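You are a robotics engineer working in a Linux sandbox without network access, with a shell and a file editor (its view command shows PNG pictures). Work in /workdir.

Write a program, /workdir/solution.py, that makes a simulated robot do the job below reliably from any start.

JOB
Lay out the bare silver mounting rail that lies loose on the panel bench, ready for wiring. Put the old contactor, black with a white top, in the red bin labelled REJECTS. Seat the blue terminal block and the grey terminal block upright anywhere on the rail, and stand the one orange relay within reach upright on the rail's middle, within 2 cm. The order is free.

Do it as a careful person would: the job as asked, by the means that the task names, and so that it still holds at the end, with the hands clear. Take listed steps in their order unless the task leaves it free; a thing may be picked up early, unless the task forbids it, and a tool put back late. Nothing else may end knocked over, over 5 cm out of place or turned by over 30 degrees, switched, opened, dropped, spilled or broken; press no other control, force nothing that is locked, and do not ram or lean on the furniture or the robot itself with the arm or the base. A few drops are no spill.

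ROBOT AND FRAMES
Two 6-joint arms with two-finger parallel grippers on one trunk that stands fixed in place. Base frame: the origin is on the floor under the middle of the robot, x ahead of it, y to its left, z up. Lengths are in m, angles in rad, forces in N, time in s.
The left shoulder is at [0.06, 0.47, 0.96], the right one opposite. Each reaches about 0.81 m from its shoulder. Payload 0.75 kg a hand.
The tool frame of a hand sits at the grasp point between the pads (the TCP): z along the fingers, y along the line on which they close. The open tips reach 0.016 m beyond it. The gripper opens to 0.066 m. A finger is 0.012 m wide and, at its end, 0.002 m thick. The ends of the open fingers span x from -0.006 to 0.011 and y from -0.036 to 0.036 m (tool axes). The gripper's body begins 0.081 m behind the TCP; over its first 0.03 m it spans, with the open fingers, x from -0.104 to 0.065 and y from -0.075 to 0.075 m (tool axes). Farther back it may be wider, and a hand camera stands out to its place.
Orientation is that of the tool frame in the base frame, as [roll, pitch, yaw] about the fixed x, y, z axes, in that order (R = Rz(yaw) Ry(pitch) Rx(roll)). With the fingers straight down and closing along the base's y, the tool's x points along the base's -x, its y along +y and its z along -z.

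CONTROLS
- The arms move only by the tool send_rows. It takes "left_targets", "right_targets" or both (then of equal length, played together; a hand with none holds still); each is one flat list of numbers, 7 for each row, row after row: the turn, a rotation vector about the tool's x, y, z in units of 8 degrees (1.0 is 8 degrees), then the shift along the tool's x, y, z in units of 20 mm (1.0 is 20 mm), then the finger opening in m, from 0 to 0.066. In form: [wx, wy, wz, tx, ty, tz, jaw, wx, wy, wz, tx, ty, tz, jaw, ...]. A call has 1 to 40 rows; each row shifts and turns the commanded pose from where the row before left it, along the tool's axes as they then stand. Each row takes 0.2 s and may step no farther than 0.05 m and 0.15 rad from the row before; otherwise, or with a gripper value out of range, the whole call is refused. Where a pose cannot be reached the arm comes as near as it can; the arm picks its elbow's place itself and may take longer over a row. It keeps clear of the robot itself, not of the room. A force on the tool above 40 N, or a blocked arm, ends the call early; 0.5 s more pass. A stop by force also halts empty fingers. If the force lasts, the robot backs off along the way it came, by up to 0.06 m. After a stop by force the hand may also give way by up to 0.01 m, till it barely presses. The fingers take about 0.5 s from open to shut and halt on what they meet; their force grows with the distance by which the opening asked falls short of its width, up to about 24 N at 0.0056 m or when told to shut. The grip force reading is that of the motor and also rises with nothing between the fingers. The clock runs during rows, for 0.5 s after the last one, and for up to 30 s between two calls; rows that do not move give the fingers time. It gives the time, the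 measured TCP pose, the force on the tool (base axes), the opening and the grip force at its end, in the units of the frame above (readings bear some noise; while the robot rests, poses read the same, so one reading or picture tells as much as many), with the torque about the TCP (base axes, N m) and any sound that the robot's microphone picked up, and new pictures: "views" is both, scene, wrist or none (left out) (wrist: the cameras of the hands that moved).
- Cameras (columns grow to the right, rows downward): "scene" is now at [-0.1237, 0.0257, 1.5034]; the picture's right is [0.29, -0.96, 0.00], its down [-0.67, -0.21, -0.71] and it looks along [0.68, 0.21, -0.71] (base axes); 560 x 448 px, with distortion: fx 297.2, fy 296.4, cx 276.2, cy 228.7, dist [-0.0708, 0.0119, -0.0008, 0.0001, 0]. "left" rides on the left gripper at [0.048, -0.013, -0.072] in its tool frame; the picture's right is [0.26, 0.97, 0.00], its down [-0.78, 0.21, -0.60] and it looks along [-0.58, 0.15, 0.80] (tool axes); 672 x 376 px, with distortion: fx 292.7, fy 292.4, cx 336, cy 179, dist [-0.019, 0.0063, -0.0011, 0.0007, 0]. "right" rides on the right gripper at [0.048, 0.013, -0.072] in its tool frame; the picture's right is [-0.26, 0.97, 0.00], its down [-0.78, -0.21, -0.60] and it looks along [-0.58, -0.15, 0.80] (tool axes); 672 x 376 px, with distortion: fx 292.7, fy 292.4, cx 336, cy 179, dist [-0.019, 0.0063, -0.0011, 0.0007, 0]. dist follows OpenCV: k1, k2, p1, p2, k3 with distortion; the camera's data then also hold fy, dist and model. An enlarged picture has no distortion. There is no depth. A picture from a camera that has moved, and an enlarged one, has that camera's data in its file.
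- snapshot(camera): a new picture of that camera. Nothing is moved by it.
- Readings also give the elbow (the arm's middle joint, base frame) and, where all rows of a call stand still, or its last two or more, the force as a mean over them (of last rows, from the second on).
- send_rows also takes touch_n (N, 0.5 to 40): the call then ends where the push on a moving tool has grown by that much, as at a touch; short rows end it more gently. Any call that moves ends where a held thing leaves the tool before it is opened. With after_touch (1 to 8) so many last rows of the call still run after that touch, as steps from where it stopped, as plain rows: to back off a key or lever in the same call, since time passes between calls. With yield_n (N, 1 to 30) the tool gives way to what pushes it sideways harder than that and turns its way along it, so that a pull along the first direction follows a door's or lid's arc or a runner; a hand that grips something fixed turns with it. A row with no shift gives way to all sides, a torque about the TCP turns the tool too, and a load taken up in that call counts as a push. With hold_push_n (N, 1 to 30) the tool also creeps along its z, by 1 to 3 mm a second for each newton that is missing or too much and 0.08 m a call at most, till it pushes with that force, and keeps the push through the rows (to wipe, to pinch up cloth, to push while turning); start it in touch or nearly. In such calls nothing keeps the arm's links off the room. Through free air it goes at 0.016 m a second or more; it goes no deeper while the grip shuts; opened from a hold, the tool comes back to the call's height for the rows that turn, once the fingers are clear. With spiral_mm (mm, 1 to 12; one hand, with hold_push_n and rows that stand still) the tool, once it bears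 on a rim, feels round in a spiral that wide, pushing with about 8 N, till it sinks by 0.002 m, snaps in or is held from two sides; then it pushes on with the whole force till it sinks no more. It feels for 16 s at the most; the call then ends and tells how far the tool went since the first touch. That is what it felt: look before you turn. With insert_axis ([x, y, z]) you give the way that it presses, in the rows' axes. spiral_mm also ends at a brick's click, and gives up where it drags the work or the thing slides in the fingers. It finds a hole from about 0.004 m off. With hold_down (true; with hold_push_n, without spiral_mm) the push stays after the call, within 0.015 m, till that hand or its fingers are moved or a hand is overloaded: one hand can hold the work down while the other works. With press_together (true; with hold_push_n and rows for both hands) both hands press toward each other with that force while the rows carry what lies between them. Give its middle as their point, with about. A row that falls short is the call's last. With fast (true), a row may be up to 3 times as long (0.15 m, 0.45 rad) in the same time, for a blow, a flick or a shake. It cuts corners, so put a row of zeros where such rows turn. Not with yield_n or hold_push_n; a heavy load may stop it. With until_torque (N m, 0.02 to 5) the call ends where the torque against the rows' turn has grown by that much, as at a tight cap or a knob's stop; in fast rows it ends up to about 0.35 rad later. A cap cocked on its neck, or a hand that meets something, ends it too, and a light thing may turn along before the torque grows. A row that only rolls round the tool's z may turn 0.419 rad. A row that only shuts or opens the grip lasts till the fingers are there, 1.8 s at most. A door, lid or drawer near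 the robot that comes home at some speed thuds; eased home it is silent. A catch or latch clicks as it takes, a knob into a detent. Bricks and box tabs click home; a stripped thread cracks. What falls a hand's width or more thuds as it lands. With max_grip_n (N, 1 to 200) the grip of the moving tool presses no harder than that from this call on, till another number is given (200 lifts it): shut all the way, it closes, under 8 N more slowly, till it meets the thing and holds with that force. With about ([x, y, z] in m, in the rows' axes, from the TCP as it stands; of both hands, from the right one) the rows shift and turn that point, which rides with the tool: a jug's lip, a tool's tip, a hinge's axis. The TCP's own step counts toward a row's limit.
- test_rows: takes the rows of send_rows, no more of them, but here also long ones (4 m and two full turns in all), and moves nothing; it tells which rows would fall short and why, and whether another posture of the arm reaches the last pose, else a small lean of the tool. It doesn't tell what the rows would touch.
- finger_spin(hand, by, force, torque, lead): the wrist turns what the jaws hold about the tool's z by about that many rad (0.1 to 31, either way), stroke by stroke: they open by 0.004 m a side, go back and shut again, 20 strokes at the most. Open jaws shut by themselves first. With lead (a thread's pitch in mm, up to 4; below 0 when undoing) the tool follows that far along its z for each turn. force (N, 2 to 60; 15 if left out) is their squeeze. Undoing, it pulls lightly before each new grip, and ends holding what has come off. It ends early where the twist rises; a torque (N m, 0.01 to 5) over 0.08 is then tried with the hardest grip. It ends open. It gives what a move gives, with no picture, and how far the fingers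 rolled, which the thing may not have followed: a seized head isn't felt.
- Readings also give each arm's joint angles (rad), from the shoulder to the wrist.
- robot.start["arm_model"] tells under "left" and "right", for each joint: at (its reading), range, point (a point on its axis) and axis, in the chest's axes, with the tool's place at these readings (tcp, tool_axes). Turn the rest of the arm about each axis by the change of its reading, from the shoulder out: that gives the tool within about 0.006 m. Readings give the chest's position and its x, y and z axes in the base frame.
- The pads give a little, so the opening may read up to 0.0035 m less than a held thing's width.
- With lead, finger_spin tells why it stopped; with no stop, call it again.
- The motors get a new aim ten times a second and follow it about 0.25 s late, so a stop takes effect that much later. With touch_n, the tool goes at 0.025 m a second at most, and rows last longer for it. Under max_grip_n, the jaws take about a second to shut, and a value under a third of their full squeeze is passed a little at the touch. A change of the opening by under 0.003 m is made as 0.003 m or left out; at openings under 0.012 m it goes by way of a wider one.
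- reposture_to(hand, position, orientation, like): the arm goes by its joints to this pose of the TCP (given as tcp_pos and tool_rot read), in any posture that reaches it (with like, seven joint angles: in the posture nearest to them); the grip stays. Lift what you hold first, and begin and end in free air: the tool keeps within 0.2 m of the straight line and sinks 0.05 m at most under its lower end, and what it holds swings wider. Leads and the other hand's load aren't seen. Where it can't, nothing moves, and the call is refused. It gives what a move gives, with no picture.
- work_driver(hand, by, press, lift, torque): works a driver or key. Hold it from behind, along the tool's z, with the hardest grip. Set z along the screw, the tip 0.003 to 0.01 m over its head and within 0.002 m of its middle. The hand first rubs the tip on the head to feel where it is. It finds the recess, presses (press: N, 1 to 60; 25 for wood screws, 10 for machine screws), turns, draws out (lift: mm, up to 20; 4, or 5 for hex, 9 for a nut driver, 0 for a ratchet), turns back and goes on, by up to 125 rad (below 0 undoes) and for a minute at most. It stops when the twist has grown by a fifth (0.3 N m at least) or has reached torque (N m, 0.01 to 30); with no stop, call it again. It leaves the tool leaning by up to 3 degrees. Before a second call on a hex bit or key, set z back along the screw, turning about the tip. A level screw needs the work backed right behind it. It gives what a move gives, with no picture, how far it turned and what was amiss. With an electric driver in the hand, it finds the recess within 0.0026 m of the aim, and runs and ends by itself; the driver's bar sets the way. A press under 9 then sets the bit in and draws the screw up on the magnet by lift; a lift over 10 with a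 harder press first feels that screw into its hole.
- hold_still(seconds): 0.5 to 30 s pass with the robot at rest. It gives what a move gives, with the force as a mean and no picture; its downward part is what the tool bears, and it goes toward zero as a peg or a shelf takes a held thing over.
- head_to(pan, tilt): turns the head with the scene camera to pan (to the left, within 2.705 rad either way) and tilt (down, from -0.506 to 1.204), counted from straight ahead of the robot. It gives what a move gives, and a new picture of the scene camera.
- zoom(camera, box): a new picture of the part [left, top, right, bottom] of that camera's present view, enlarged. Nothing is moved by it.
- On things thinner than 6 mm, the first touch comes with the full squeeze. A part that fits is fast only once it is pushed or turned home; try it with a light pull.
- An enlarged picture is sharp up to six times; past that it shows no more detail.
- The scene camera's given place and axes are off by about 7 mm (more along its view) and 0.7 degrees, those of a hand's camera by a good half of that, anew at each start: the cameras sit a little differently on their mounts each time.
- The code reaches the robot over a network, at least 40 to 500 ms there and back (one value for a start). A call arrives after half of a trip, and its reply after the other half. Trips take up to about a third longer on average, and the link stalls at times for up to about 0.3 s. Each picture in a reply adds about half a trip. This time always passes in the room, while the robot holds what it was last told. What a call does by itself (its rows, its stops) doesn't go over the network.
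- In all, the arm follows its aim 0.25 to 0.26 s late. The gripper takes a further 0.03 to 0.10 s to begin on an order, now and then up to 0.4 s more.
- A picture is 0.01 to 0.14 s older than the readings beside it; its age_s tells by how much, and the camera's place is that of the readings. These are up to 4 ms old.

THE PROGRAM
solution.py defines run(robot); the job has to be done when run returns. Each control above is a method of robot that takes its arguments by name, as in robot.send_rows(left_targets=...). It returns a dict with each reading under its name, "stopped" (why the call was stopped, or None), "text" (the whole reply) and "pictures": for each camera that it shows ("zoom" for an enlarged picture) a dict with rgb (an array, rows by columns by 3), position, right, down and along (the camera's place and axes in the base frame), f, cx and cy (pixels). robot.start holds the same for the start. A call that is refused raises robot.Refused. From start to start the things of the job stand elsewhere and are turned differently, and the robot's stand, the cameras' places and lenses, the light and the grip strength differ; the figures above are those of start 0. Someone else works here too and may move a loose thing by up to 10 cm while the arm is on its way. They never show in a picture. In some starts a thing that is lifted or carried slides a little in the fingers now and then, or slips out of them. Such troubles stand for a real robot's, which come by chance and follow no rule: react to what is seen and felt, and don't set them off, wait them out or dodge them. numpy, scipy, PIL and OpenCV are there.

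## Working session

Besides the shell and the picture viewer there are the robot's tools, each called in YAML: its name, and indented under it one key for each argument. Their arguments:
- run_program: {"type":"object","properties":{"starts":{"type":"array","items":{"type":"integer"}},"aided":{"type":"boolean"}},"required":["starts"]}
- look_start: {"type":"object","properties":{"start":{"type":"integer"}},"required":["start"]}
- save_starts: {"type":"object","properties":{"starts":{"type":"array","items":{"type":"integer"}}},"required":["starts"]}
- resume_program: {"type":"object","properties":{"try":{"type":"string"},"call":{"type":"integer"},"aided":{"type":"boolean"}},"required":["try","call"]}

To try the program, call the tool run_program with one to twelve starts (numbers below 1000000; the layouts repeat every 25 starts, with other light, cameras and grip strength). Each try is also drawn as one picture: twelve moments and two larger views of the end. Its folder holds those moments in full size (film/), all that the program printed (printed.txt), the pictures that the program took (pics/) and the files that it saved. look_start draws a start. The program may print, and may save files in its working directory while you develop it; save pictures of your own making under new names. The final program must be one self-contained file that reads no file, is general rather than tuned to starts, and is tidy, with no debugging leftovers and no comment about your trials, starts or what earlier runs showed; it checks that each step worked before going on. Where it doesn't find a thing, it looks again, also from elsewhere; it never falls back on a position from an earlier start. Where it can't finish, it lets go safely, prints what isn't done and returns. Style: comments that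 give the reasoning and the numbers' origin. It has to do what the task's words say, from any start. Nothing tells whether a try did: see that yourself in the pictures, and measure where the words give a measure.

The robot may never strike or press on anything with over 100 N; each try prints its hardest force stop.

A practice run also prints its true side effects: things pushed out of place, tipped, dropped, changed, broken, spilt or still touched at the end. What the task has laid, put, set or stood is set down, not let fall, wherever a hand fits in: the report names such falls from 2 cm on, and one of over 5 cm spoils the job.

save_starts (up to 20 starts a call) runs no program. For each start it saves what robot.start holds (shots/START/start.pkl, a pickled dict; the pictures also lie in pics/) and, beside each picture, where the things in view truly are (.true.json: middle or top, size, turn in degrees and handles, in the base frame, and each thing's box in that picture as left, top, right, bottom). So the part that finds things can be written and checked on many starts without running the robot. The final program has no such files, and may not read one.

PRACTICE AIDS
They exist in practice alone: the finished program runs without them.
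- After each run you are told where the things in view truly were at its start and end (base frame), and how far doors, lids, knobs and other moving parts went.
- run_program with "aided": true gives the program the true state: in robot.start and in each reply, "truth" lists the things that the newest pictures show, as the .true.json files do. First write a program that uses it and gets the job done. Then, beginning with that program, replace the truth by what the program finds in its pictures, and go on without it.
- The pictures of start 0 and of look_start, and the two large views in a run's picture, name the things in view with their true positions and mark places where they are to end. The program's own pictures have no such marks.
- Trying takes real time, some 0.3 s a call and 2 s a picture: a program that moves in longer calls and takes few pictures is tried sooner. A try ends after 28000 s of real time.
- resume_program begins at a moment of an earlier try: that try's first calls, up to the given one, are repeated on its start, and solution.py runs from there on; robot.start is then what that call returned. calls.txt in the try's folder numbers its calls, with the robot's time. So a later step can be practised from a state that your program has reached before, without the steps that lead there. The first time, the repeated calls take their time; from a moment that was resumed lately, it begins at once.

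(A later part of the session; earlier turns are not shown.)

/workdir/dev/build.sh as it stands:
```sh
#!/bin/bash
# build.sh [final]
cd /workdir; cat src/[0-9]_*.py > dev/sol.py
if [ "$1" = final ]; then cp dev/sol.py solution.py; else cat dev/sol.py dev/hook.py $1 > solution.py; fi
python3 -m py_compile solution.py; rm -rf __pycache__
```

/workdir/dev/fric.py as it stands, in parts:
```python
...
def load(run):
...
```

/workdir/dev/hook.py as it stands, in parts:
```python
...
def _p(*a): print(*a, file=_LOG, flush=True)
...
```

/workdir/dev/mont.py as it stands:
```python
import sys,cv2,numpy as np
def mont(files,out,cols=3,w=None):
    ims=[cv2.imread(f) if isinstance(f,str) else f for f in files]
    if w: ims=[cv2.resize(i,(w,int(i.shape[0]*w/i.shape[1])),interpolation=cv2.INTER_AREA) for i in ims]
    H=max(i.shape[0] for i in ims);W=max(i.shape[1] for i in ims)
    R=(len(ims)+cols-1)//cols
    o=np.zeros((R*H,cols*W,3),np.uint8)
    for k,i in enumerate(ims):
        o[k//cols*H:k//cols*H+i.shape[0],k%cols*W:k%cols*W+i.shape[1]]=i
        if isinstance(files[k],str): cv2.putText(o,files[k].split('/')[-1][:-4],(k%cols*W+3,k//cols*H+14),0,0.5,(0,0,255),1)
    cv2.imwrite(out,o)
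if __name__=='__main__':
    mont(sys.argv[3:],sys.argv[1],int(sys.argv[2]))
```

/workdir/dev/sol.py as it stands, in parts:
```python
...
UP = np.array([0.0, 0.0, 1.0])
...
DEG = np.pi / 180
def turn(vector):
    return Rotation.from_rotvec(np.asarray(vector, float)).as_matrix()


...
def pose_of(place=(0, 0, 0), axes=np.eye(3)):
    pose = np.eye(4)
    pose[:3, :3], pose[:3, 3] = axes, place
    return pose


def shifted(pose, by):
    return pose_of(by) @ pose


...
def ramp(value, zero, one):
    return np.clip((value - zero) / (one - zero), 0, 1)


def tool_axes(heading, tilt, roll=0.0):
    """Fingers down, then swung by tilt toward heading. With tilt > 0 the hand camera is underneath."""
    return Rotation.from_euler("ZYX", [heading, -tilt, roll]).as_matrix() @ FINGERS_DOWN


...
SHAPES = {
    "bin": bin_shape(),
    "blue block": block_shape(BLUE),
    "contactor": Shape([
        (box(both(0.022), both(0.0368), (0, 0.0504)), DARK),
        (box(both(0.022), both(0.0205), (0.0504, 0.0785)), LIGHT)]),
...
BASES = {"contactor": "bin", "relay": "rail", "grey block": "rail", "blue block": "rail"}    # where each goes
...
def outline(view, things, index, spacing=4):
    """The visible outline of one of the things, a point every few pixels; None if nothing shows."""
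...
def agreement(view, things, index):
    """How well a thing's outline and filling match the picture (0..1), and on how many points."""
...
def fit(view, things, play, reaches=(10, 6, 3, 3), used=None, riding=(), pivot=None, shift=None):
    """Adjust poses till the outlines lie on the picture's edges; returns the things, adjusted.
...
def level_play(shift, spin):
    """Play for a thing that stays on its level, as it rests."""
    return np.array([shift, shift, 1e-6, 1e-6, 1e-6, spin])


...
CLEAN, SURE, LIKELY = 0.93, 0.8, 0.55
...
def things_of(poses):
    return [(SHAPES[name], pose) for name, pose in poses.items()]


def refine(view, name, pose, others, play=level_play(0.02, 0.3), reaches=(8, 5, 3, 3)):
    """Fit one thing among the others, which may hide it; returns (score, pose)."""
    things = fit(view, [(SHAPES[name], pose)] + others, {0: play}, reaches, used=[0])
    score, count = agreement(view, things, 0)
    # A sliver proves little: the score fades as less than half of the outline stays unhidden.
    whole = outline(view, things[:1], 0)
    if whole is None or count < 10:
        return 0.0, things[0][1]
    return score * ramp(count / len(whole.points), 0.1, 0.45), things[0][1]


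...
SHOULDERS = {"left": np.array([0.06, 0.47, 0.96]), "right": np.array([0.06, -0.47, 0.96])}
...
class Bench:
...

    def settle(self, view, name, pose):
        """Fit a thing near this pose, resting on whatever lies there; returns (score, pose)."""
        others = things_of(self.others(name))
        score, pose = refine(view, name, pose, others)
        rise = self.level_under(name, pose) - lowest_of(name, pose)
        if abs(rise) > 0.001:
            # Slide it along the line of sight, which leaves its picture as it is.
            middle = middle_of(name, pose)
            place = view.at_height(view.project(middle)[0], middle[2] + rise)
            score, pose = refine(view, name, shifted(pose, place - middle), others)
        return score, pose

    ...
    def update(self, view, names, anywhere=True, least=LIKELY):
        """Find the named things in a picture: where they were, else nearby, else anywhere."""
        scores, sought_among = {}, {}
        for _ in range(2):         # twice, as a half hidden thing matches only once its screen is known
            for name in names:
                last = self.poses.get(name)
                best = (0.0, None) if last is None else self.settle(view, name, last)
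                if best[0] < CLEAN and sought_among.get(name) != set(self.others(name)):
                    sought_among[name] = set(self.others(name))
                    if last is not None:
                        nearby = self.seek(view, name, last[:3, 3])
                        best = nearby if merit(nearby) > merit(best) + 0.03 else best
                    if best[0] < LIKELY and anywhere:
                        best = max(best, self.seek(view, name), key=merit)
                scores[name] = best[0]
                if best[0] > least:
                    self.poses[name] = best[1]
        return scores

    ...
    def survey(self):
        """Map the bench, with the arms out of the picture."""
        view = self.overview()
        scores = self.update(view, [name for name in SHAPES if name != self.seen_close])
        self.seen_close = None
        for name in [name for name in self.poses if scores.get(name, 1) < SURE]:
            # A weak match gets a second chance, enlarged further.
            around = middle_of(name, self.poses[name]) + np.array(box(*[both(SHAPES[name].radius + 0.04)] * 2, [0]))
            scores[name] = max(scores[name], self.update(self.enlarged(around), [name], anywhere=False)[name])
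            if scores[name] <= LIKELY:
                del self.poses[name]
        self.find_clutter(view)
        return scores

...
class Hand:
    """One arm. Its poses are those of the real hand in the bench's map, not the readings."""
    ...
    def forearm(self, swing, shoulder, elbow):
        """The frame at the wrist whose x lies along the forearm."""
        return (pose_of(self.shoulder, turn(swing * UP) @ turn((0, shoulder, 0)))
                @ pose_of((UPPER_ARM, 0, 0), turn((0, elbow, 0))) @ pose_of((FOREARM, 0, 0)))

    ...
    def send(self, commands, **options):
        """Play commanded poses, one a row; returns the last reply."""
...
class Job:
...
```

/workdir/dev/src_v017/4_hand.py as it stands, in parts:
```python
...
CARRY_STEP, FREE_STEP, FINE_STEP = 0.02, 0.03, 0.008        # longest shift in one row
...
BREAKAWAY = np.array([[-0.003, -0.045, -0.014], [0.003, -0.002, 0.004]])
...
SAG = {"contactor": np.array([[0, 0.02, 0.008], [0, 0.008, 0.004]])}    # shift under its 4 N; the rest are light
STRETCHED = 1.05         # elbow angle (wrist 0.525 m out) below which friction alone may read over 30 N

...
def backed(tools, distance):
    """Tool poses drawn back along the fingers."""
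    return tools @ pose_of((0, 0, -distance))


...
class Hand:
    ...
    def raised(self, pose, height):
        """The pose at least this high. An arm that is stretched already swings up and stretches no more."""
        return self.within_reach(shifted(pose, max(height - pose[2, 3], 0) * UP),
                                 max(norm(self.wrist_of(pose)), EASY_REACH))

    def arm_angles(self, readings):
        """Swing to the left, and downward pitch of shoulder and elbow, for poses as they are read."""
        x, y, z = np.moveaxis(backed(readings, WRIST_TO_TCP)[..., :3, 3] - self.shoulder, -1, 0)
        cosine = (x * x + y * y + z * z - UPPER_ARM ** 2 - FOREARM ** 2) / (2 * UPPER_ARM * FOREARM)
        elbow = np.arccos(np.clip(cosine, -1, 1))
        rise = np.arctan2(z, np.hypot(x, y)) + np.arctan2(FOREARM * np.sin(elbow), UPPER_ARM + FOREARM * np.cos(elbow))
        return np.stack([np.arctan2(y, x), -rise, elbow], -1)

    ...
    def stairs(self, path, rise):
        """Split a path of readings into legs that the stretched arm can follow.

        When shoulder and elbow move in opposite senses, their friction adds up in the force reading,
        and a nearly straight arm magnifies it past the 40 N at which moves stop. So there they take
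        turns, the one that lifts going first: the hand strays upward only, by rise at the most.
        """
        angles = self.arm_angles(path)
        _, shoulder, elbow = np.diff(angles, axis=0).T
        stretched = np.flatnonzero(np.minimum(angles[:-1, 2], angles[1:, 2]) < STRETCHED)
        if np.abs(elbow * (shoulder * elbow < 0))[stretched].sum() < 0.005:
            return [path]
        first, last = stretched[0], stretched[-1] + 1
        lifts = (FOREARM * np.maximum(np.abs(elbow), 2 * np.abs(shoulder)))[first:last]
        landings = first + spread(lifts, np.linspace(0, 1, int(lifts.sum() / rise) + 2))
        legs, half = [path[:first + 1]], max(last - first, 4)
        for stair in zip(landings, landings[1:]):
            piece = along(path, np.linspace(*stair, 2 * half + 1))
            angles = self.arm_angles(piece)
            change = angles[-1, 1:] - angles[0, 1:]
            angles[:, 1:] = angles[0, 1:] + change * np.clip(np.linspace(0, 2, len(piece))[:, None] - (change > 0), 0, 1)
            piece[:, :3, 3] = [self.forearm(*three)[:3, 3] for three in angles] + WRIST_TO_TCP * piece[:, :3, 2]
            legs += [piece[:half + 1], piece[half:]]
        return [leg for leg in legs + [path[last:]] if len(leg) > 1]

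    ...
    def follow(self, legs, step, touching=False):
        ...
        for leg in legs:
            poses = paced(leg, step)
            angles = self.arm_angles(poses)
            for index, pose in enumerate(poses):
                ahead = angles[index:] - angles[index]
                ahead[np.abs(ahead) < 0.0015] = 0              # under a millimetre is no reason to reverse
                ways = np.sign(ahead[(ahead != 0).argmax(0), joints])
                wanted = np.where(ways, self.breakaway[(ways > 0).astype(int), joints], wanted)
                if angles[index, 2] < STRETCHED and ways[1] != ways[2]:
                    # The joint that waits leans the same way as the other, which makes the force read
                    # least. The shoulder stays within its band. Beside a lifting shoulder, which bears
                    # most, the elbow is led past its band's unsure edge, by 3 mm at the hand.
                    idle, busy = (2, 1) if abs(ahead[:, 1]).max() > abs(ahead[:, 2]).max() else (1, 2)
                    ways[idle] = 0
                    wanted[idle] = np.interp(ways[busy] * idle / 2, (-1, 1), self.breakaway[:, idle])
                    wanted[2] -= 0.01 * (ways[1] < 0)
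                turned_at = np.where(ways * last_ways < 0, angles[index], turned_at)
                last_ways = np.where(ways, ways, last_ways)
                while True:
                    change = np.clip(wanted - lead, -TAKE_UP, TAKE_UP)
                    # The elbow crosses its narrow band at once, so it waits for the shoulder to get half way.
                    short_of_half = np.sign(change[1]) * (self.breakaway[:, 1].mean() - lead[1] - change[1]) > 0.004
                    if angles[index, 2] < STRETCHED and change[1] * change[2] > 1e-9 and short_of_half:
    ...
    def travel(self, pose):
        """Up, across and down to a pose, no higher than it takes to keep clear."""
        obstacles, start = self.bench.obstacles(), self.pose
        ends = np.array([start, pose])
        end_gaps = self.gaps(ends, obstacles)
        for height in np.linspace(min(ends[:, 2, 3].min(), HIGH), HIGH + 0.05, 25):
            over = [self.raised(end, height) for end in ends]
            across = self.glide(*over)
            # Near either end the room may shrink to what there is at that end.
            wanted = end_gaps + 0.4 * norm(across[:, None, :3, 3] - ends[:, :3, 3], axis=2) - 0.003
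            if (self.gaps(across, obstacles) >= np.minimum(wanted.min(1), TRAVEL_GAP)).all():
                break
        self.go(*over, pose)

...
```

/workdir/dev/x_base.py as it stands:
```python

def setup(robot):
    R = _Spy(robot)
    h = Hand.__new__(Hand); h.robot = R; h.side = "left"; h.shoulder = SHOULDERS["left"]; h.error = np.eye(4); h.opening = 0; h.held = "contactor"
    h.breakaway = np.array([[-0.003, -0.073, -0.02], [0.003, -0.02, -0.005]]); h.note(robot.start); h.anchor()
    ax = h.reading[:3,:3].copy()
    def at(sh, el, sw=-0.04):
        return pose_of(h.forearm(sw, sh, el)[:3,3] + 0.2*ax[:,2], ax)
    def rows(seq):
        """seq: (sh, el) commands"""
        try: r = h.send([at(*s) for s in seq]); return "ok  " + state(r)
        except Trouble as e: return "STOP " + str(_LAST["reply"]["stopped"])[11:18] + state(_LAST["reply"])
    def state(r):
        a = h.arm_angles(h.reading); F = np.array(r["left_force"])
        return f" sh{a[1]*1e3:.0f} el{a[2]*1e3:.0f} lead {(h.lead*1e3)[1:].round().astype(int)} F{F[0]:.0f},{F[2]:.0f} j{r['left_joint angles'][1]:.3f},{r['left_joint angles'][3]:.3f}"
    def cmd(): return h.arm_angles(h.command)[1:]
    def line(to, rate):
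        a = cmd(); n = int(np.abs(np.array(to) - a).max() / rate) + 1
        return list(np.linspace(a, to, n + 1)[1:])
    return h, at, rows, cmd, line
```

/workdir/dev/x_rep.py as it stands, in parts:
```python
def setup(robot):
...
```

View /tmp/a.png

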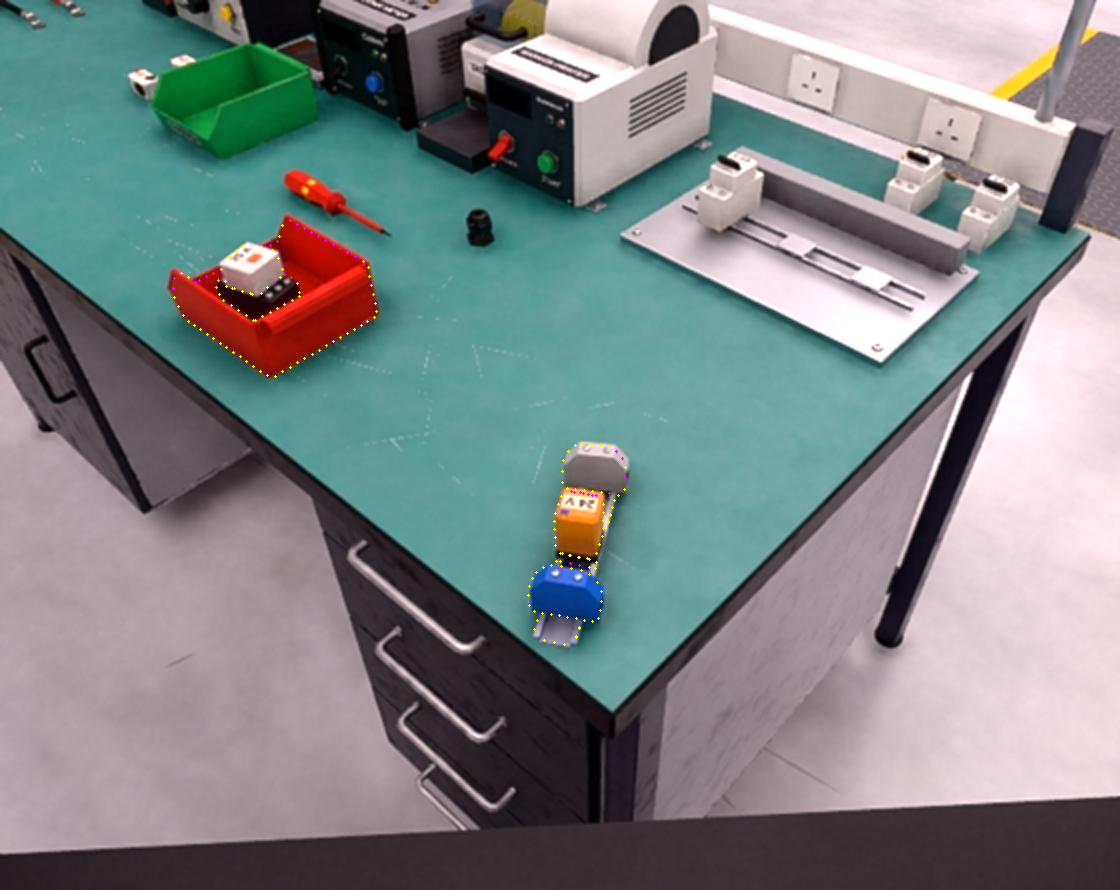

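```bash
cd /workdir && python3 - <<'EOF'
import re
def sub(path, old, new, count=1):
    s=open(path).read(); assert s.count(old)>=1, (path, old); open(path,'w').write(s.replace(old,new,count))
V,B,H,P,J=[f'src/{n}.py' for n in('2_vision','3_bench','4_hand','5_plan','6_job')]

# --- hidden is not absent
sub(V,'''def refine(view, name, pose, others, play=level_play(0.02, 0.3), reaches=(8, 5, 3, 3)):
    """Fit one thing among the others, which may hide it; returns (score, pose)."""
    things = fit(view, [(SHAPES[name], pose)] + others, {0: play}, reaches, used=[0])
    score, count = agreement(view, things, 0)
    # A sliver proves little: the score fades as less than half of the outline stays unhidden.
    whole = outline(view, things[:1], 0)
    if whole is None or count < 10:
        return 0.0, things[0][1]
    return score * ramp(count / len(whole.points), 0.1, 0.45), things[0][1]
''','''def refine(view, name, pose, others, play=level_play(0.02, 0.3), reaches=(8, 5, 3, 3), known=False):
    """Fit one thing among the others, which may hide it; returns (score, pose).

    A sliver proves little, so the score fades as less than half of the outline stays unhidden. But
    nor does it speak against a thing that is known to have been there: that one stays likely.
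    """
    things = fit(view, [(SHAPES[name], pose)] + others, {0: play}, reaches, used=[0])
    score, count = agreement(view, things, 0)
    whole = outline(view, things[:1], 0)
    if whole is None or count < 10:
        return (LIKELY + 0.05 if known and whole and len(whole.points) > 3 * count else 0.0), pose
    return score * max(ramp(count / len(whole.points), 0.1, 0.45), SURE * known), things[0][1]
''')
sub(B,'''    def settle(self, view, name, pose):
        """Fit a thing near this pose, resting on whatever lies there; returns (score, pose)."""
        others = things_of(self.others(name))
        score, pose = refine(view, name, pose, others)''','''    def settle(self, view, name, pose, known=False):
        """Fit a thing near this pose, resting on whatever lies there; returns (score, pose)."""
        others = things_of(self.others(name))
        score, pose = refine(view, name, pose, others, known=known)''')
sub(B,'refine(view, name, shifted(pose, place - middle), others)','refine(view, name, shifted(pose, place - middle), others, known=known)')
sub(B,'''        """Find the named things in a picture: where they were, else nearby, else anywhere."""''',
'''        """Find the named things in a picture: where they were, else nearby, else anywhere.

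        Only a part can have got farther than nearby, by falling from a hand on the way.
        """''')
sub(B,'self.settle(view, name, last)\n','self.settle(view, name, last, known=True)\n')
sub(B,'if best[0] < LIKELY and anywhere:','if best[0] < LIKELY and anywhere and (last is None or name in BASES):')
sub(B,'''            if scores[name] <= LIKELY:
                del''','''            if scores[name] <= LIKELY and name in BASES:
                del''')

# --- lifting with a stretched arm
sub(H,'''STRETCHED = 1.05 ''','''ELBOW_SHARE = 0.35       # of the shoulder's lift; an elbow that goes along by less drifts off its lifting edge
STRETCHED = 1.05 ''')
sub(H,'''        turns, the one that lifts going first: the hand strays upward only, by rise at the most.
        """
        angles = self.arm_angles(path)
        _, shoulder, elbow = np.diff(angles, axis=0).T
        stretched = np.flatnonzero(np.minimum(angles[:-1, 2], angles[1:, 2]) < STRETCHED)
        if np.abs(elbow * (shoulder * elbow < 0))[stretched].sum() < 0.005:
            return [path]
''','''        turns, the one that lifts going first: the hand strays upward only, by about rise. A lifting
        shoulder takes the elbow along by its share.
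        """
        angles = self.arm_angles(path)
        _, shoulder, elbow = np.diff(angles, axis=0).T
        elbow = elbow - ELBOW_SHARE * np.minimum(shoulder, 0)
        stretched = np.flatnonzero(np.minimum(angles[:-1, 2], angles[1:, 2]) < STRETCHED)
        if np.abs(elbow * (shoulder * elbow < 0))[stretched].sum() < 0.005:
            return [path]
''')
sub(H,'''            change = angles[-1, 1:] - angles[0, 1:]
            angles[:, 1:] = angles[0, 1:] + change * np.clip(np.linspace(0, 2, len(piece))[:, None] - (change > 0), 0, 1)
''','''            change = angles[-1, 1:] - angles[0, 1:]
            up = np.minimum(change, min(change[0], 0) * np.array([1, ELBOW_SHARE]))
            rising, sinking = np.clip(np.linspace(0, 2, len(piece))[:, None] - np.array([[[0]], [[1]]]), 0, 1)
            angles[:, 1:] = angles[0, 1:] + rising * up + sinking * (change - up)
''')
sub(H,'''                if angles[index, 2] < STRETCHED and ways[1] != ways[2]:
''','''                idle, busy = (2, 1) if abs(ahead[:, 1]).max() > abs(ahead[:, 2]).max() else (1, 2)
                if angles[index, 2] < STRETCHED and (ways[1] != ways[2] or (busy == 1 and ways[1] < 0)):
''')
sub(H,'''                    idle, busy = (2, 1) if abs(ahead[:, 1]).max() > abs(ahead[:, 2]).max() else (1, 2)
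                    ways[idle] = 0''','''                    ways[idle] = 0''')
sub(H,'''            wanted = end_gaps + 0.4 * norm(across[:, None, :3, 3] - ends[:, :3, 3], axis=2) - 0.003''',
'''            wanted = end_gaps + 0.4 * norm(across[:, None, :2, 3] - ends[:, :2, 3], axis=2) - 0.003''')
EOF
grep -n "ELBOW_SHARE" -B2 -A2 src/4_hand.py | head -20
cat dev/x_base.py > dev/x_rep.py; cat >> dev/x_rep.py <<'EOF'
def run(robot):
    h, at, rows, cmd, line = setup(robot)
    h.breakaway = BREAKAWAY - SAG["contactor"]; h.width = 0.042
    def go(tag, *P, **k):
        for n in range(6):
            try: r = h.go(*P, **k); break
            except Trouble as e: print("   STOP", tag, _LAST["reply"]["stopped"][11:18], h.arm_angles(h.reading).round(2))
        print(tag, "miss", ((h.pose - P[-1])[:3, 3] * 1e3).round(), "t", _LAST["reply"]["t"], (h.breakaway[:, 1:] * 1e3).round().T.ravel())
    for el in (0.38, 0.55, 0.4):
        low = at(-0.39 - el / 2, el)
        go("out", low)
        go("withdraw", shifted(backed(h.pose, 0.01), 0.02 * UP), step=FINE_STEP)
        up = h.raised(h.pose, h.pose[2, 3] + 0.06)
        go("up and in", up, shifted(up, (-0.1, 0, 0)))
        go("out", low)
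        go("in", shifted(low, (-0.08, 0, 0.02)))
EOF
dev/build.sh dev/x_rep.py
```

```text
22-TAKE_UP = np.array([0.006, 0.014, 0.008])       # change of lead in one row; fits the row's 0.05 m
23-SAG = {"contactor": np.array([[0, 0.02, 0.008], [0, 0.008, 0.004]])}    # shift under its 4 N; the rest are light
24:ELBOW_SHARE = 0.35       # of the shoulder's lift; an elbow that goes along by less drifts off its lifting edge
25-STRETCHED = 1.05         # elbow angle (wrist 0.525 m out) below which friction alone may read over 30 N
26-
--
204-        angles = self.arm_angles(path)
205-        _, shoulder, elbow = np.diff(angles, axis=0).T
206:        elbow = elbow - ELBOW_SHARE * np.minimum(shoulder, 0)
207-        stretched = np.flatnonzero(np.minimum(angles[:-1, 2], angles[1:, 2]) < STRETCHED)
208-        if np.abs(elbow * (shoulder * elbow < 0))[stretched].sum() < 0.005:
--
216-            angles = self.arm_angles(piece)
217-            change = angles[-1, 1:] - angles[0, 1:]
218:            up = np.minimum(change, min(change[0], 0) * np.array([1, ELBOW_SHARE]))
219-            rising, sinking = np.clip(np.linspace(0, 2, len(piece))[:, None] - np.array([[[0]], [[1]]]), 0, 1)
220-            angles[:, 1:] = angles[0, 1:] + rising * up + sinking * (change - up)
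```

resume_program:
  try: "017_start215"
  call: 153

```text
start 215: the program ran to its end; ended at 1104 s after 89 calls; force stops 17, the hardest at 40 N; side effects: new contactor is still touched; picture: runs/022_start215/film.png
truly, at the start (base frame, m): contactor middle [0.608, -0.075, 0.9], turned -107.0 degrees; terminal block middle [0.44, 0.147, 0.882], turned 116.0 degrees; mounting rail middle [0.453, 0.018, 0.864], turned 155.0 degrees; terminal block middle [0.641, 0.12, 0.882], turned 88.0 degrees; relay middle [0.553, -0.139, 0.887], turned -53.0 degrees
truly, at the end (base frame, m): contactor middle [0.687, 0.403, 1.053], turned 162.0 degrees; terminal block middle [0.44, 0.147, 0.882], turned 116.0 degrees; mounting rail middle [0.453, 0.019, 0.864], turned 155.0 degrees; terminal block middle [0.392, 0.047, 0.889], turned 65.0 degrees; relay middle [0.454, 0.018, 0.895], turned -24.0 degrees; picking bin middle [0.795, 0.388, 0.895], turned 133.0 degrees; insulated screwdriver middle [0.979, 0.342, 0.874], turned -135.0 degrees; cable gland middle [0.916, 0.166, 0.878], turned -135.0 degrees
truly, parts that move: marker printer power switch turns from 0 (shut) to 50 (open) degrees: -0 at the start, -0 to -0 on the way, -0 at the end; marker printer print button slides from 0 (shut) to 4 (open) mm: -0 at the start, -0 to -0 on the way, -0 at the end
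out miss [ 2.  3. -0.] t 645.6 [-73. -10.  -8.   0.]
   STOP withdraw row 12  [-0.  -0.6  0.3]
   STOP withdraw row 21  [-0.  -0.6  0.3]
   STOP withdraw row 7 ( [-0.  -0.6  0.3]
   STOP withdraw row 8 ( [-0.  -0.6  0.3]
   STOP withdraw row 8 ( [-0.  -0.6  0.3]
withdraw miss [-4. -1. -8.] t 665.2 [-73. -15.  -8.  -4.]
   STOP up and in row 12  [-0.  -0.6  0.3]
   STOP up and in row 9 ( [-0.  -0.7  0.3]
   STOP up and in row 5 ( [-0.  -0.7  0.3]
   STOP up and in row 5 ( [-0.  -0.7  0.3]
up and in miss [-4. -1. 11.] t 714.3 [-58. -15.  -8.   5.]
out miss [ 1.  1. -3.] t 750.4 [-58. -17. -14.   5.]
   STOP in row 12  [-0.  -0.6  0.4]
   STOP in row 7 ( [-0.  -0.6  0.4]
in miss [ -1.   2. -12.] t 789.4 [-73. -17. -14.   4.]
out miss [ 0. -1. -4.] t 811.2 [-73. -18. -25.   1.]
withdraw miss [2. 3. 6.] t 813.8 [-77. -18.  -4.   1.]
up and in miss [-3.  2. 11.] t 851.4 [-59. -18.  -4.   6.]
out miss [-2. -1. -5.] t 881.0 [-59. -13. -26.   0.]
in miss [ 1. -0. -6.] t 913.6 [-69. -13. -23.   3.]
out miss [-1. -2. -9.] t 946.4 [-69. -14. -45. -19.]
   STOP withdraw row 10  [-0.  -0.6  0.3]
   STOP withdraw row 10  [-0.1 -0.6  0.3]
   STOP withdraw row 9 ( [-0.1 -0.6  0.3]
withdraw miss [ 2. -1.  1.] t 970.7 [-69. -19. -39. -13.]
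   STOP up and in row 10  [-0.  -0.7  0.3]
   STOP up and in row 15  [-0.  -0.7  0.3]
up and in miss [-3.  1. 10.] t 1026.5 [-53. -19. -35.  -9.]
out miss [-2. -0.  2.] t 1066.7 [-53.  -5. -50. -28.]
   STOP in row 9 ( [-0.  -0.6  0.3]
in miss [6. 1. 5.] t 1103.5 [-64.  -5. -32.  -6.]
```

```bash
cd /workdir; cat $(ls -d runs/* | tail -1)/dev.txt | cut -c1-200
```

```text
    ANCHOR [-0.3 -0.1  1.5] 
    go 33mm miss [ 1.7  3.3 -0.2] 0.4deg d596 legs 1 F14 t=646 lead [ -1 -60  -8] sh [-73 -10] 
    ANCHOR [-0.8  0.9 -1.3] stopped in row 12 (left hand): the force on the tool passed its limit at 40 N (the readings are from after the stop); the commanded pose is now the measured one
    ANCHOR [-1.3  0.7 -1.9] stopped in row 21 (left hand): the force on the tool passed its limit at 40 N (the readings are from after the stop); the commanded pose is now the measured one
    ANCHOR [-0.9  0.1 -1.5] stopped in row 7 (left hand): the force on the tool passed its limit at 40 N (the readings are from after the stop); the commanded pose is now the measured one
    ANCHOR [-0.4 -0.2 -1.9] stopped in row 8 (left hand): the force on the tool passed its limit at 40 N (the readings are from after the stop); the commanded pose is now the measured one
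    ANCHOR [-0.5 -0.2 -2. ] stopped in row 8 (left hand): the force on the tool passed its limit at 40 N (the readings are from after the stop); the commanded pose is now the measured one
    go 12mm miss [-1.4 -0.8 -8. ] 1.5deg d597 legs 1 F6 t=665 lead [  3 -15  -4] sh [-73 -15] 
    ANCHOR [-0.8  0.1 -0.1] stopped in row 12 (left hand): the force on the tool passed its limit at 40 N (the readings are from after the stop); the commanded pose is now the measured one
    ANCHOR [-0.7 -0.3 -1.8] stopped in row 9 (left hand): the force on the tool passed its limit at 40 N (the readings are from after the stop); the commanded pose is now the measured one
    ANCHOR [ 1.   1.3 -4.6] stopped in row 5 (left hand): the force on the tool passed its limit at 40 N (the readings are from after the stop); the commanded pose is now the measured one
    ANCHOR [-1.1  0.9 -2.7] stopped in row 5 (left hand): the force on the tool passed its limit at 40 N (the readings are from after the stop); the commanded pose is now the measured one
    go 99mm miss [-3.5 -0.7 10.9] 0.8deg d515 legs 22 F24 t=714 lead [ -1 -58   5] sh [-58 -15] 
    go 170mm miss [ 0.5  0.9 -3.1] 0.3deg d595 legs 25 F4 t=750 lead [ -2 -17  -2] sh [-58 -17] 
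    ANCHOR [-0.5  0.  -4.3] stopped in row 12 (left hand): the force on the tool passed its limit at 40 N (the readings are from after the stop); the commanded pose is now the measured one
    ANCHOR [-0.5  0.5 -3.9] stopped in row 7 (left hand): the force on the tool passed its limit at 40 N (the readings are from after the stop); the commanded pose is now the measured one
    go 72mm miss [ -0.7   1.9 -12.3] 1.9deg d531 legs 18 F16 t=789 lead [ -3 -42   4] sh [-73 -17] 
    go 71mm miss [ 0.1 -1.  -4.5] 0.3deg d582 legs 14 F8 t=811 lead [ -2 -18  -7] sh [-73 -18] 
    go 27mm miss [2.  2.7 6.3] 0.9deg d588 legs 1 F14 t=814 lead [ -2 -77  -4] sh [-77 -18] 
    go 145mm miss [-3.4  1.7 11.1] 1.1deg d506 legs 23 F23 t=851 lead [ -2 -59   6] sh [-59 -18] 
    go 173mm miss [-1.6 -1.3 -5. ] 0.5deg d581 legs 21 F17 t=881 lead [  0 -13 -15] sh [-59 -13] 
    go 82mm miss [ 1.  -0.4 -5.7] 0.7deg d520 legs 16 F12 t=914 lead [  0 -35   3] sh [-69 -13] 
    go 90mm miss [-0.9 -1.8 -9.4] 0.9deg d593 legs 18 F34 t=946 lead [  3 -14 -19] sh [-69 -14] 
    ANCHOR [-0.3  0.  10.5] stopped in row 10 (left hand): the force on the tool passed its limit at 40 N (the readings are from after the stop); the commanded pose is now the measured one
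    ANCHOR [-0.3  0.2  6.9] stopped in row 10 (left hand): the force on the tool passed its limit at 40 N (the readings are from after the stop); the commanded pose is now the measured one
    ANCHOR [-0.7 -0.1  7.2] stopped in row 9 (left hand): the force on the tool passed its limit at 40 N (the readings are from after the stop); the commanded pose is now the measured one
    go 56mm miss [ 2.3 -0.9  1.1] 0.7deg d596 legs 10 F35 t=971 lead [  0 -19 -13] sh [-69 -19] 
    ANCHOR [-0.8  0.   2.6] stopped in row 10 (left hand): the force on the tool passed its limit at 40 N (the readings are from after the stop); the commanded pose is now the measured one
    ANCHOR [0.  0.  1.8] stopped in row 15 (left hand): the force on the tool passed its limit at 40 N (the readings are from after the stop); the commanded pose is now the measured one
    go 99mm miss [-2.8  0.8 10.4] 1.1deg d514 legs 20 F24 t=1026 lead [  0 -53  -9] sh [-53 -19] 
    go 166mm miss [-1.6 -0.5  2.3] 0.2deg d593 legs 25 F5 t=1067 lead [  2  -5 -28] sh [-53  -5] 
    ANCHOR [ 0.2 -0.4 11.2] stopped in row 9 (left hand): the force on the tool passed its limit at 40 N (the readings are from after the stop); the commanded pose is now the measured one
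    go 78mm miss [5.7 1.  4.6] 1.2deg d533 legs 18 F12 t=1104 lead [ -1 -28  -6] sh [-64  -5] 
```

```bash
cd /workdir/dev && cat > t17.py <<'EOF'
from util import *
run=glob.glob(f'../runs/{sys.argv[1]}*')[0]
st,J=pickle.load(open(run+'/rows.pkl','rb'))
side='left'
h=Hand.__new__(Hand); h.shoulder=SHOULDERS[side]
rd=lambda r:pose_of(r[side+'_tcp_pos'],Rotation.from_euler('xyz',r[side+'_tool_rot']).as_matrix())
cmd=rd(st); prev=st
for i,(k,r) in enumerate(J):
    if k.get('hand')==side: cmd=pose_of(k['position'],Rotation.from_euler('xyz',k['orientation']).as_matrix()); prev=r
    if side+'_targets' not in k: continue
    C=[cmd]
    for row in np.reshape(k[side+'_targets'],(-1,7)): C.append(C[-1]@pose_of(row[3:6]*.02,turn(row[:3]*8*DEG)))
    if r['stopped']:
        n=int(r['stopped'].split()[3]); a=h.arm_angles(rd(prev)); A=((h.arm_angles(np.array(C))-a)*1e3).round().astype(int)[:n+1]
        print(i,f"row {n} el0 {a[2]:.2f} F0 {prev[side+'_force'][0]:.0f} end",((h.arm_angles(rd(r))-a)*1e3).round()[1:],f"F {r[side+'_force'][0]:.0f}","backed" if 'back' in r['text'] else '',"\n   sh",A[:,1],'\n   el',A[:,2])
    cmd=C[-1]; prev=r
EOF
python3 t17.py 022
```

```text
Traceback (most recent call last):
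  File "/workdir/dev/t17.py", line 3, in <module>
    st,J=pickle.load(open(run+'/rows.pkl','rb'))
                     ~~~~^^^^^^^^^^^^^^^^^^^^^^
FileNotFoundError: [Errno 2] No such file or directory: '../runs/022_start215/rows.pkl'
```

```bash
cd /workdir && cat > dev/x_rep.py <<'EOF'

def _run(robot):
    job = Job(robot); h = job.hands[0]
    ax = tool_axes(0, 53*DEG)
    def at(sh, el, sw=0.0):
        return pose_of(h.forearm(sw, sh, el)[:3,3] + 0.2*ax[:,2], ax)
    def cmd(): return h.arm_angles(h.command)[1:]
    def line(by, n): a = cmd(); return list(np.linspace(a, a + by, n + 1)[1:])
    def rows(tag, seq):
        try: r = h.send([at(*s) for s in seq]); s = ""
        except Trouble as e: r = _LAST["reply"]; s = "STOP"
        a = h.arm_angles(h.reading); F = np.array(r["left_force"]); j = r["left_joint angles"]
        _p(f"{tag:8s} cmd {cmd()[0]*1e3:.0f} {cmd()[1]*1e3:.0f} is {a[1]*1e3:.0f} {a[2]*1e3:.0f} j {j[1]*1e3-1378:.0f} {j[3]*1e3-191:.0f} lead {cmd()[0]*1e3-j[1]*1e3+1378:.0f} {cmd()[1]*1e3-j[3]*1e3+191:.0f} F {F[0]:.0f},{F[2]:.0f} {s}")
    h.go(h.gate, at(-0.5-0.6, 1.2))
    for e0 in (1.1, 0.55, 0.33):
        rows("goto", line(np.array([-0.4 - e0/2, e0+0.03]) - cmd(), 20))
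        rows("extend", line((0, -0.08), 6)); rows("zero", line((0, 0), 6))
        rows("bend", line((0, 0.08), 6)); rows("zero", line((0, 0), 6))
        for k in range(8): rows("ext step", line((0, -0.006), 1))
        for k in range(8): rows("bendstep", line((0, 0.006), 1))
        rows("lift", line((-0.12, 0), 6)); rows("zero", line((0, 0), 6))
        rows("sink", line((0.12, 0), 6)); rows("zero", line((0, 0), 6))
EOF
dev/build.sh dev/x_rep.py
```

```text
(no output)
```

run_program:
  starts: [0]

```text
start 0: the program ran to its end; ended at 136 s after 79 calls; force stops 0; side effects: none; picture: runs/023_start0/film.png
truly, at the start (base frame, m): contactor middle [0.431, -0.065, 0.9], turned -135.0 degrees; terminal block middle [0.308, 0.068, 0.882], turned 128.0 degrees; mounting rail middle [0.491, -0.02, 0.864], turned -56.0 degrees; terminal block middle [0.599, -0.121, 0.882], turned 148.0 degrees; relay middle [0.492, -0.13, 0.887], turned 74.0 degrees
truly, at the end (base frame, m): contactor middle [0.431, -0.065, 0.9], turned -135.0 degrees; terminal block middle [0.308, 0.068, 0.882], turned 128.0 degrees; mounting rail middle [0.491, -0.02, 0.864], turned -56.0 degrees; terminal block middle [0.599, -0.121, 0.882], turned 148.0 degrees; relay middle [0.492, -0.13, 0.887], turned 74.0 degrees; picking bin middle [0.651, 0.287, 0.895], turned 102.0 degrees; insulated screwdriver middle [0.858, 0.221, 0.874], turned -135.0 degrees; marker printer power switch middle [1.026, 0.13, 0.91], turned to -0.0 degrees (shut 0.0, open 50.0)
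truly, parts that move: marker printer power switch turns from 0 (shut) to 50 (open) degrees: -0 at the start, -0 to -0 on the way, -0 at the end
```

```bash
cd /workdir; cat $(ls -d runs/* | tail -1)/dev.txt | cut -c1-200
```

```text
    ANCHOR [-0.1 -0.1  0.1] 
    ANCHOR [ 0.1  0.  -0.1] 
    go 529mm miss [ 0.1  0.5 -2.5] 0.6deg d501 legs 8 F15 t=20 lead [  2  -6 -11] sh [-45  -6] 
goto     cmd -950 1130 is -949 1150 j -950 1155 lead -0 -25 F -18,-2 
extend   cmd -950 1050 is -944 1065 j -945 1067 lead -5 -17 F -19,-5 
zero     cmd -950 1050 is -943 1063 j -945 1066 lead -5 -16 F -14,-3 
bend     cmd -950 1130 is -943 1132 j -943 1134 lead -7 -4 F 4,7 
zero     cmd -950 1130 is -942 1133 j -943 1135 lead -7 -5 F 2,6 
ext step cmd -950 1124 is -941 1133 j -943 1137 lead -7 -13 F -4,2 
ext step cmd -950 1118 is -941 1133 j -943 1135 lead -7 -17 F -14,-3 
ext step cmd -950 1112 is -941 1129 j -943 1130 lead -7 -18 F -18,-5 
ext step cmd -950 1106 is -940 1127 j -942 1130 lead -8 -24 F -16,-6 
ext step cmd -950 1100 is -940 1115 j -942 1118 lead -8 -18 F -18,-5 
ext step cmd -950 1094 is -940 1114 j -942 1116 lead -8 -22 F -14,-5 
ext step cmd -950 1088 is -940 1106 j -942 1109 lead -8 -21 F -18,-5 
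ext step cmd -950 1082 is -940 1104 j -942 1106 lead -8 -24 F -16,-5 
bendstep cmd -950 1088 is -939 1103 j -942 1106 lead -8 -18 F -6,0 
bendstep cmd -950 1094 is -940 1104 j -942 1106 lead -8 -12 F 3,5 
bendstep cmd -950 1100 is -939 1108 j -942 1111 lead -8 -11 F 7,5 
bendstep cmd -950 1106 is -939 1113 j -942 1115 lead -8 -9 F 7,5 
bendstep cmd -950 1112 is -939 1120 j -940 1121 lead -10 -9 F 6,5 
bendstep cmd -950 1118 is -940 1125 j -940 1125 lead -10 -7 F 7,5 
bendstep cmd -950 1124 is -939 1128 j -940 1130 lead -10 -6 F 6,6 
bendstep cmd -950 1130 is -938 1133 j -940 1135 lead -10 -5 F 6,6 
lift     cmd -1070 1130 is -1026 1137 j -1027 1141 lead -43 -11 F 22,1 
zero     cmd -1070 1130 is -1027 1138 j -1029 1141 lead -41 -11 F 15,-2 
sink     cmd -950 1130 is -948 1138 j -950 1141 lead 0 -11 F 2,6 
zero     cmd -950 1130 is -945 1139 j -947 1142 lead -3 -12 F -2,4 
goto     cmd -675 580 is -670 601 j -671 603 lead -4 -23 F -28,-8 
extend   cmd -675 500 is -669 532 j -669 532 lead -6 -32 F -24,-9 
zero     cmd -675 500 is -667 528 j -669 530 lead -6 -30 F -22,-6 
bend     cmd -675 580 is -668 584 j -669 584 lead -6 -4 F 4,6 
zero     cmd -675 580 is -668 586 j -668 586 lead -7 -6 F 2,6 
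ext step cmd -675 574 is -667 586 j -668 587 lead -7 -13 F 3,4 
ext step cmd -675 568 is -667 587 j -668 586 lead -7 -18 F -28,-8 
ext step cmd -675 562 is -666 577 j -666 577 lead -9 -15 F -9,-1 
ext step cmd -675 556 is -665 576 j -666 577 lead -9 -21 F -24,-7 
ext step cmd -675 550 is -665 576 j -666 575 lead -9 -25 F -24,-7 
ext step cmd -675 544 is -664 567 j -666 570 lead -9 -26 F -23,-9 
ext step cmd -675 538 is -664 560 j -666 561 lead -9 -23 F -25,-8 
ext step cmd -675 532 is -664 558 j -666 558 lead -9 -26 F 0,1 
bendstep cmd -675 538 is -664 558 j -664 558 lead -11 -20 F -17,-5 
bendstep cmd -675 544 is -664 557 j -664 558 lead -11 -14 F 3,5 
bendstep cmd -675 550 is -662 554 j -664 558 lead -11 -8 F 10,7 
bendstep cmd -675 556 is -664 562 j -664 563 lead -11 -7 F 9,7 
bendstep cmd -675 562 is -662 563 j -664 566 lead -11 -4 F 8,7 
bendstep cmd -675 568 is -662 572 j -664 575 lead -11 -7 F 9,7 
bendstep cmd -675 574 is -663 582 j -664 582 lead -11 -8 F 9,7 
bendstep cmd -675 580 is -663 591 j -664 591 lead -11 -11 F 9,7 
lift     cmd -795 580 is -744 591 j -746 594 lead -49 -14 F 16,-1 
zero     cmd -795 580 is -747 594 j -748 594 lead -47 -14 F 18,-1 
sink     cmd -675 580 is -666 589 j -668 593 lead -7 -13 F -24,-5 
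zero     cmd -675 580 is -665 587 j -668 591 lead -7 -11 F -21,-2 
goto     cmd -565 360 is -568 395 j -570 397 lead 5 -37 F -32,-9 
extend   cmd -565 280 is -561 309 j -559 306 lead -6 -26 F -28,-10 
zero     cmd -565 280 is -558 302 j -559 305 lead -6 -25 F -24,-7 
bend     cmd -565 360 is -558 366 j -559 368 lead -6 -8 F 5,7 
zero     cmd -565 360 is -559 373 j -558 371 lead -7 -11 F 4,6 
ext step cmd -565 354 is -558 371 j -558 371 lead -7 -17 F -19,-4 
ext step cmd -565 348 is -559 366 j -556 357 lead -9 -9 F -33,-9 
ext step cmd -565 342 is -556 358 j -554 355 lead -11 -13 F -9,-1 
ext step cmd -565 336 is -553 352 j -554 354 lead -11 -18 F -26,-8 
ext step cmd -565 330 is -553 349 j -554 350 lead -11 -20 F -26,-9 
ext step cmd -565 324 is -554 348 j -554 347 lead -11 -23 F -26,-9 
ext step cmd -565 318 is -554 345 j -552 341 lead -13 -23 F -25,-8 
ext step cmd -565 312 is -553 332 j -552 331 lead -13 -19 F -26,-8 
bendstep cmd -565 318 is -555 340 j -552 336 lead -13 -18 F 13,7 
bendstep cmd -565 324 is -552 335 j -552 338 lead -13 -14 F -3,3 
bendstep cmd -565 330 is -555 350 j -552 345 lead -13 -15 F 12,7 
bendstep cmd -565 336 is -555 351 j -552 345 lead -13 -9 F -6,1 
bendstep cmd -565 342 is -553 354 j -552 354 lead -13 -12 F 11,7 
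bendstep cmd -565 348 is -554 362 j -552 361 lead -13 -13 F 12,7 
bendstep cmd -565 354 is -552 367 j -552 368 lead -13 -14 F 11,7 
bendstep cmd -565 360 is -553 372 j -552 371 lead -13 -11 F 11,7 
lift     cmd -685 360 is -641 392 j -640 392 lead -45 -32 F 12,-3 
zero     cmd -685 360 is -641 391 j -641 390 lead -44 -30 F 12,-2 
sink     cmd -565 360 is -577 398 j -577 401 lead 12 -41 F -3,4 
zero     cmd -565 360 is -573 400 j -573 401 lead 8 -41 F -10,2 
```

```bash
cd /workdir && cat dev/x_base.py > dev/x_rep.py; cat >> dev/x_rep.py <<'EOF'
def _run(robot):
    h, at, rows, cmd, line = setup(robot)
    P = {"share": [(-14,-4),(-14,-8),(-14,-8),(-14,-8),(-7,-2),(-13,-5),(-20,-7),(-13,-5),(-7,-2),(14,0),(14,4),(14,8)],
         "r12": [(-14,-8),(-14,-12),(-14,-12),(-14,-12),(-7,-12),(-13,-12),(-20,-12),(-13,-12),(-7,-12),(14,-6),(14,0),(14,8)],
         "quick": [(-28,-15),(-28,-20),(-30,-20),(-30,-20),(28,-10),(14,0)],
         "vquick": [(-36,-20),(-40,-25),(-40,-25),(40,-10)]}
    for k in range(8):
        for name, seq in P.items():
            base = np.array([-0.615 + 0.003 * k, 0.43])
            if (cmd() > base - (0.03, 0.03)).any():
                rows(line(np.minimum(cmd(), base - (0.03, 0.03)), 0.03))
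            rows(line(base, 0.03)); a = h.arm_angles(h.reading)
            s = rows(list(cmd() + np.cumsum(seq, 0) * 1e-3))
            _p(name, s, "gain", ((h.arm_angles(h.reading) - a)[1:] * 1e3).round())
EOF
dev/build.sh dev/x_rep.py
```

```text
(no output)
```

resume_program:
  try: "017_start215"
  call: 153

```text
start 215: the program ran to its end; ended at 780 s after 107 calls; force stops 24, the hardest at 40 N; side effects: new contactor is still touched; picture: runs/024_start215/film.png
truly, at the start (base frame, m): contactor middle [0.608, -0.075, 0.9], turned -107.0 degrees; terminal block middle [0.44, 0.147, 0.882], turned 116.0 degrees; mounting rail middle [0.453, 0.018, 0.864], turned 155.0 degrees; terminal block middle [0.641, 0.12, 0.882], turned 88.0 degrees; relay middle [0.553, -0.139, 0.887], turned -53.0 degrees
truly, at the end (base frame, m): contactor middle [0.742, 0.402, 1.017], turned 160.0 degrees; terminal block middle [0.44, 0.147, 0.882], turned 116.0 degrees; mounting rail middle [0.453, 0.019, 0.864], turned 155.0 degrees; terminal block middle [0.392, 0.047, 0.889], turned 65.0 degrees; relay middle [0.454, 0.018, 0.895], turned -24.0 degrees; picking bin middle [0.795, 0.388, 0.895], turned 133.0 degrees; insulated screwdriver middle [0.979, 0.342, 0.874], turned -135.0 degrees; cable gland middle [0.916, 0.166, 0.878], turned -135.0 degrees; marker printer power switch middle [1.026, 0.13, 0.91], turned to -0.0 degrees (shut 0.0, open 50.0); marker printer print button middle [0.978, 0.071, 0.918], slid to -0.0 (shut 0.0, open 0.004)
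truly, parts that move: marker printer power switch turns from 0 (shut) to 50 (open) degrees: -0 at the start, -0 to -0 on the way, -0 at the end; marker printer print button slides from 0 (shut) to 4 (open) mm: -0 at the start, -0 to -0 on the way, -0 at the end
```

```bash
cd /workdir; grep -v ANCHOR $(ls -d runs/* | tail -1)/dev.txt | sort -s -k1,1 | cut -c1-200
```

```text
quick STOP row 5 ( sh-588 el383 lead [-44 -12] F4,0 j0.791,0.579 gain [ -4. -57.]
quick STOP row 6 ( sh-603 el419 lead [-49  -5] F15,4 j0.773,0.614 gain [  0. -31.]
quick STOP row 6 ( sh-594 el370 lead [-44  -7] F15,5 j0.784,0.569 gain [ -2. -59.]
quick STOP row 6 ( sh-587 el373 lead [-43 -18] F14,5 j0.792,0.560 gain [ -3. -48.]
quick STOP row 6 ( sh-586 el401 lead [-44 -17] F15,4 j0.792,0.590 gain [ -1. -25.]
quick STOP row 6 ( sh-581 el402 lead [-48  -5] F15,3 j0.796,0.597 gain [ -1. -42.]
quick STOP row 6 ( sh-570 el390 lead [-47  -8] F15,4 j0.806,0.586 gain [ -3. -29.]
quick STOP row 6 ( sh-570 el381 lead [-47 -14] F14,4 j0.806,0.571 gain [  2. -37.]
r12 STOP row 9 ( sh-585 el373 lead [-49 -16] F10,4 j0.792,0.559 gain [ -2. -45.]
r12 ok   sh-657 el349 lead [-29 -21] F21,6 j0.721,0.541 gain [ -47. -104.]
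r12 ok   sh-647 el328 lead [-36   0] F10,1 j0.733,0.513 gain [-60. -91.]
r12 ok   sh-656 el353 lead [-24 -25] F19,5 j0.724,0.541 gain [-74. -61.]
r12 ok   sh-661 el362 lead [-16 -34] F-22,-11 j0.719,0.546 gain [-71. -72.]
r12 STOP row 10  sh-582 el338 lead [-47  -4] F14,4 j0.798,0.534 gain [ -4. -79.]
r12 STOP row 10  sh-568 el352 lead [-45  -2] F16,4 j0.808,0.557 gain [  1. -56.]
r12 STOP row 10  sh-582 el370 lead [-46  -9] F14,4 j0.796,0.564 gain [ -5. -83.]
share STOP row 9 ( sh-582 el420 lead [-46 -12] F16,3 j0.794,0.614 gain [-7. -7.]
share ok   sh-664 el404 lead [-22 -11] F13,4 j0.714,0.595 gain [-74. -13.]
share STOP row 10  sh-590 el401 lead [-49  -4] F15,4 j0.787,0.597 gain [ -3. -15.]
share ok   sh-686 el332 lead [-28  -1] F-10,-6 j0.691,0.524 gain [-93. -64.]
share STOP row 4 ( sh-593 el355 lead [-50 -15] F-34,-16 j0.782,0.543 gain [-6. -4.]
share STOP row 10  sh-583 el401 lead [-47  -4] F-15,-6 j0.792,0.604 gain [ -1. -29.]
share ok   sh-633 el385 lead [-38   8] F4,0 j0.744,0.576 gain [-56. -35.]
share STOP row 8 ( sh-572 el420 lead [-49  -7] F4,-0 j0.805,0.613 gain [ 0. -6.]
vquick STOP row 4 ( sh-589 el394 lead [-46 -11] F10,3 j0.789,0.586 gain [ -4. -27.]
vquick STOP row 4 ( sh-591 el392 lead [-48 -10] F13,5 j0.784,0.585 gain [ -1. -30.]
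vquick ok   sh-594 el373 lead [-91 -23] F25,-7 j0.784,0.565 gain [ -0. -60.]
vquick ok   sh-587 el363 lead [-95 -13] F22,-9 j0.792,0.553 gain [ -4. -60.]
vquick STOP row 4 ( sh-583 el377 lead [-51   3] F-8,-4 j0.792,0.579 gain [  3. -49.]
vquick STOP row 4 ( sh-584 el396 lead [-43  -7] F3,-1 j0.796,0.597 gain [ -2. -32.]
vquick STOP row 4 ( sh-574 el385 lead [-46 -13] F16,4 j0.805,0.572 gain [ -3. -45.]
vquick ok   sh-574 el352 lead [-96  -2] F24,-8 j0.805,0.541 gain [ -2. -84.]
```

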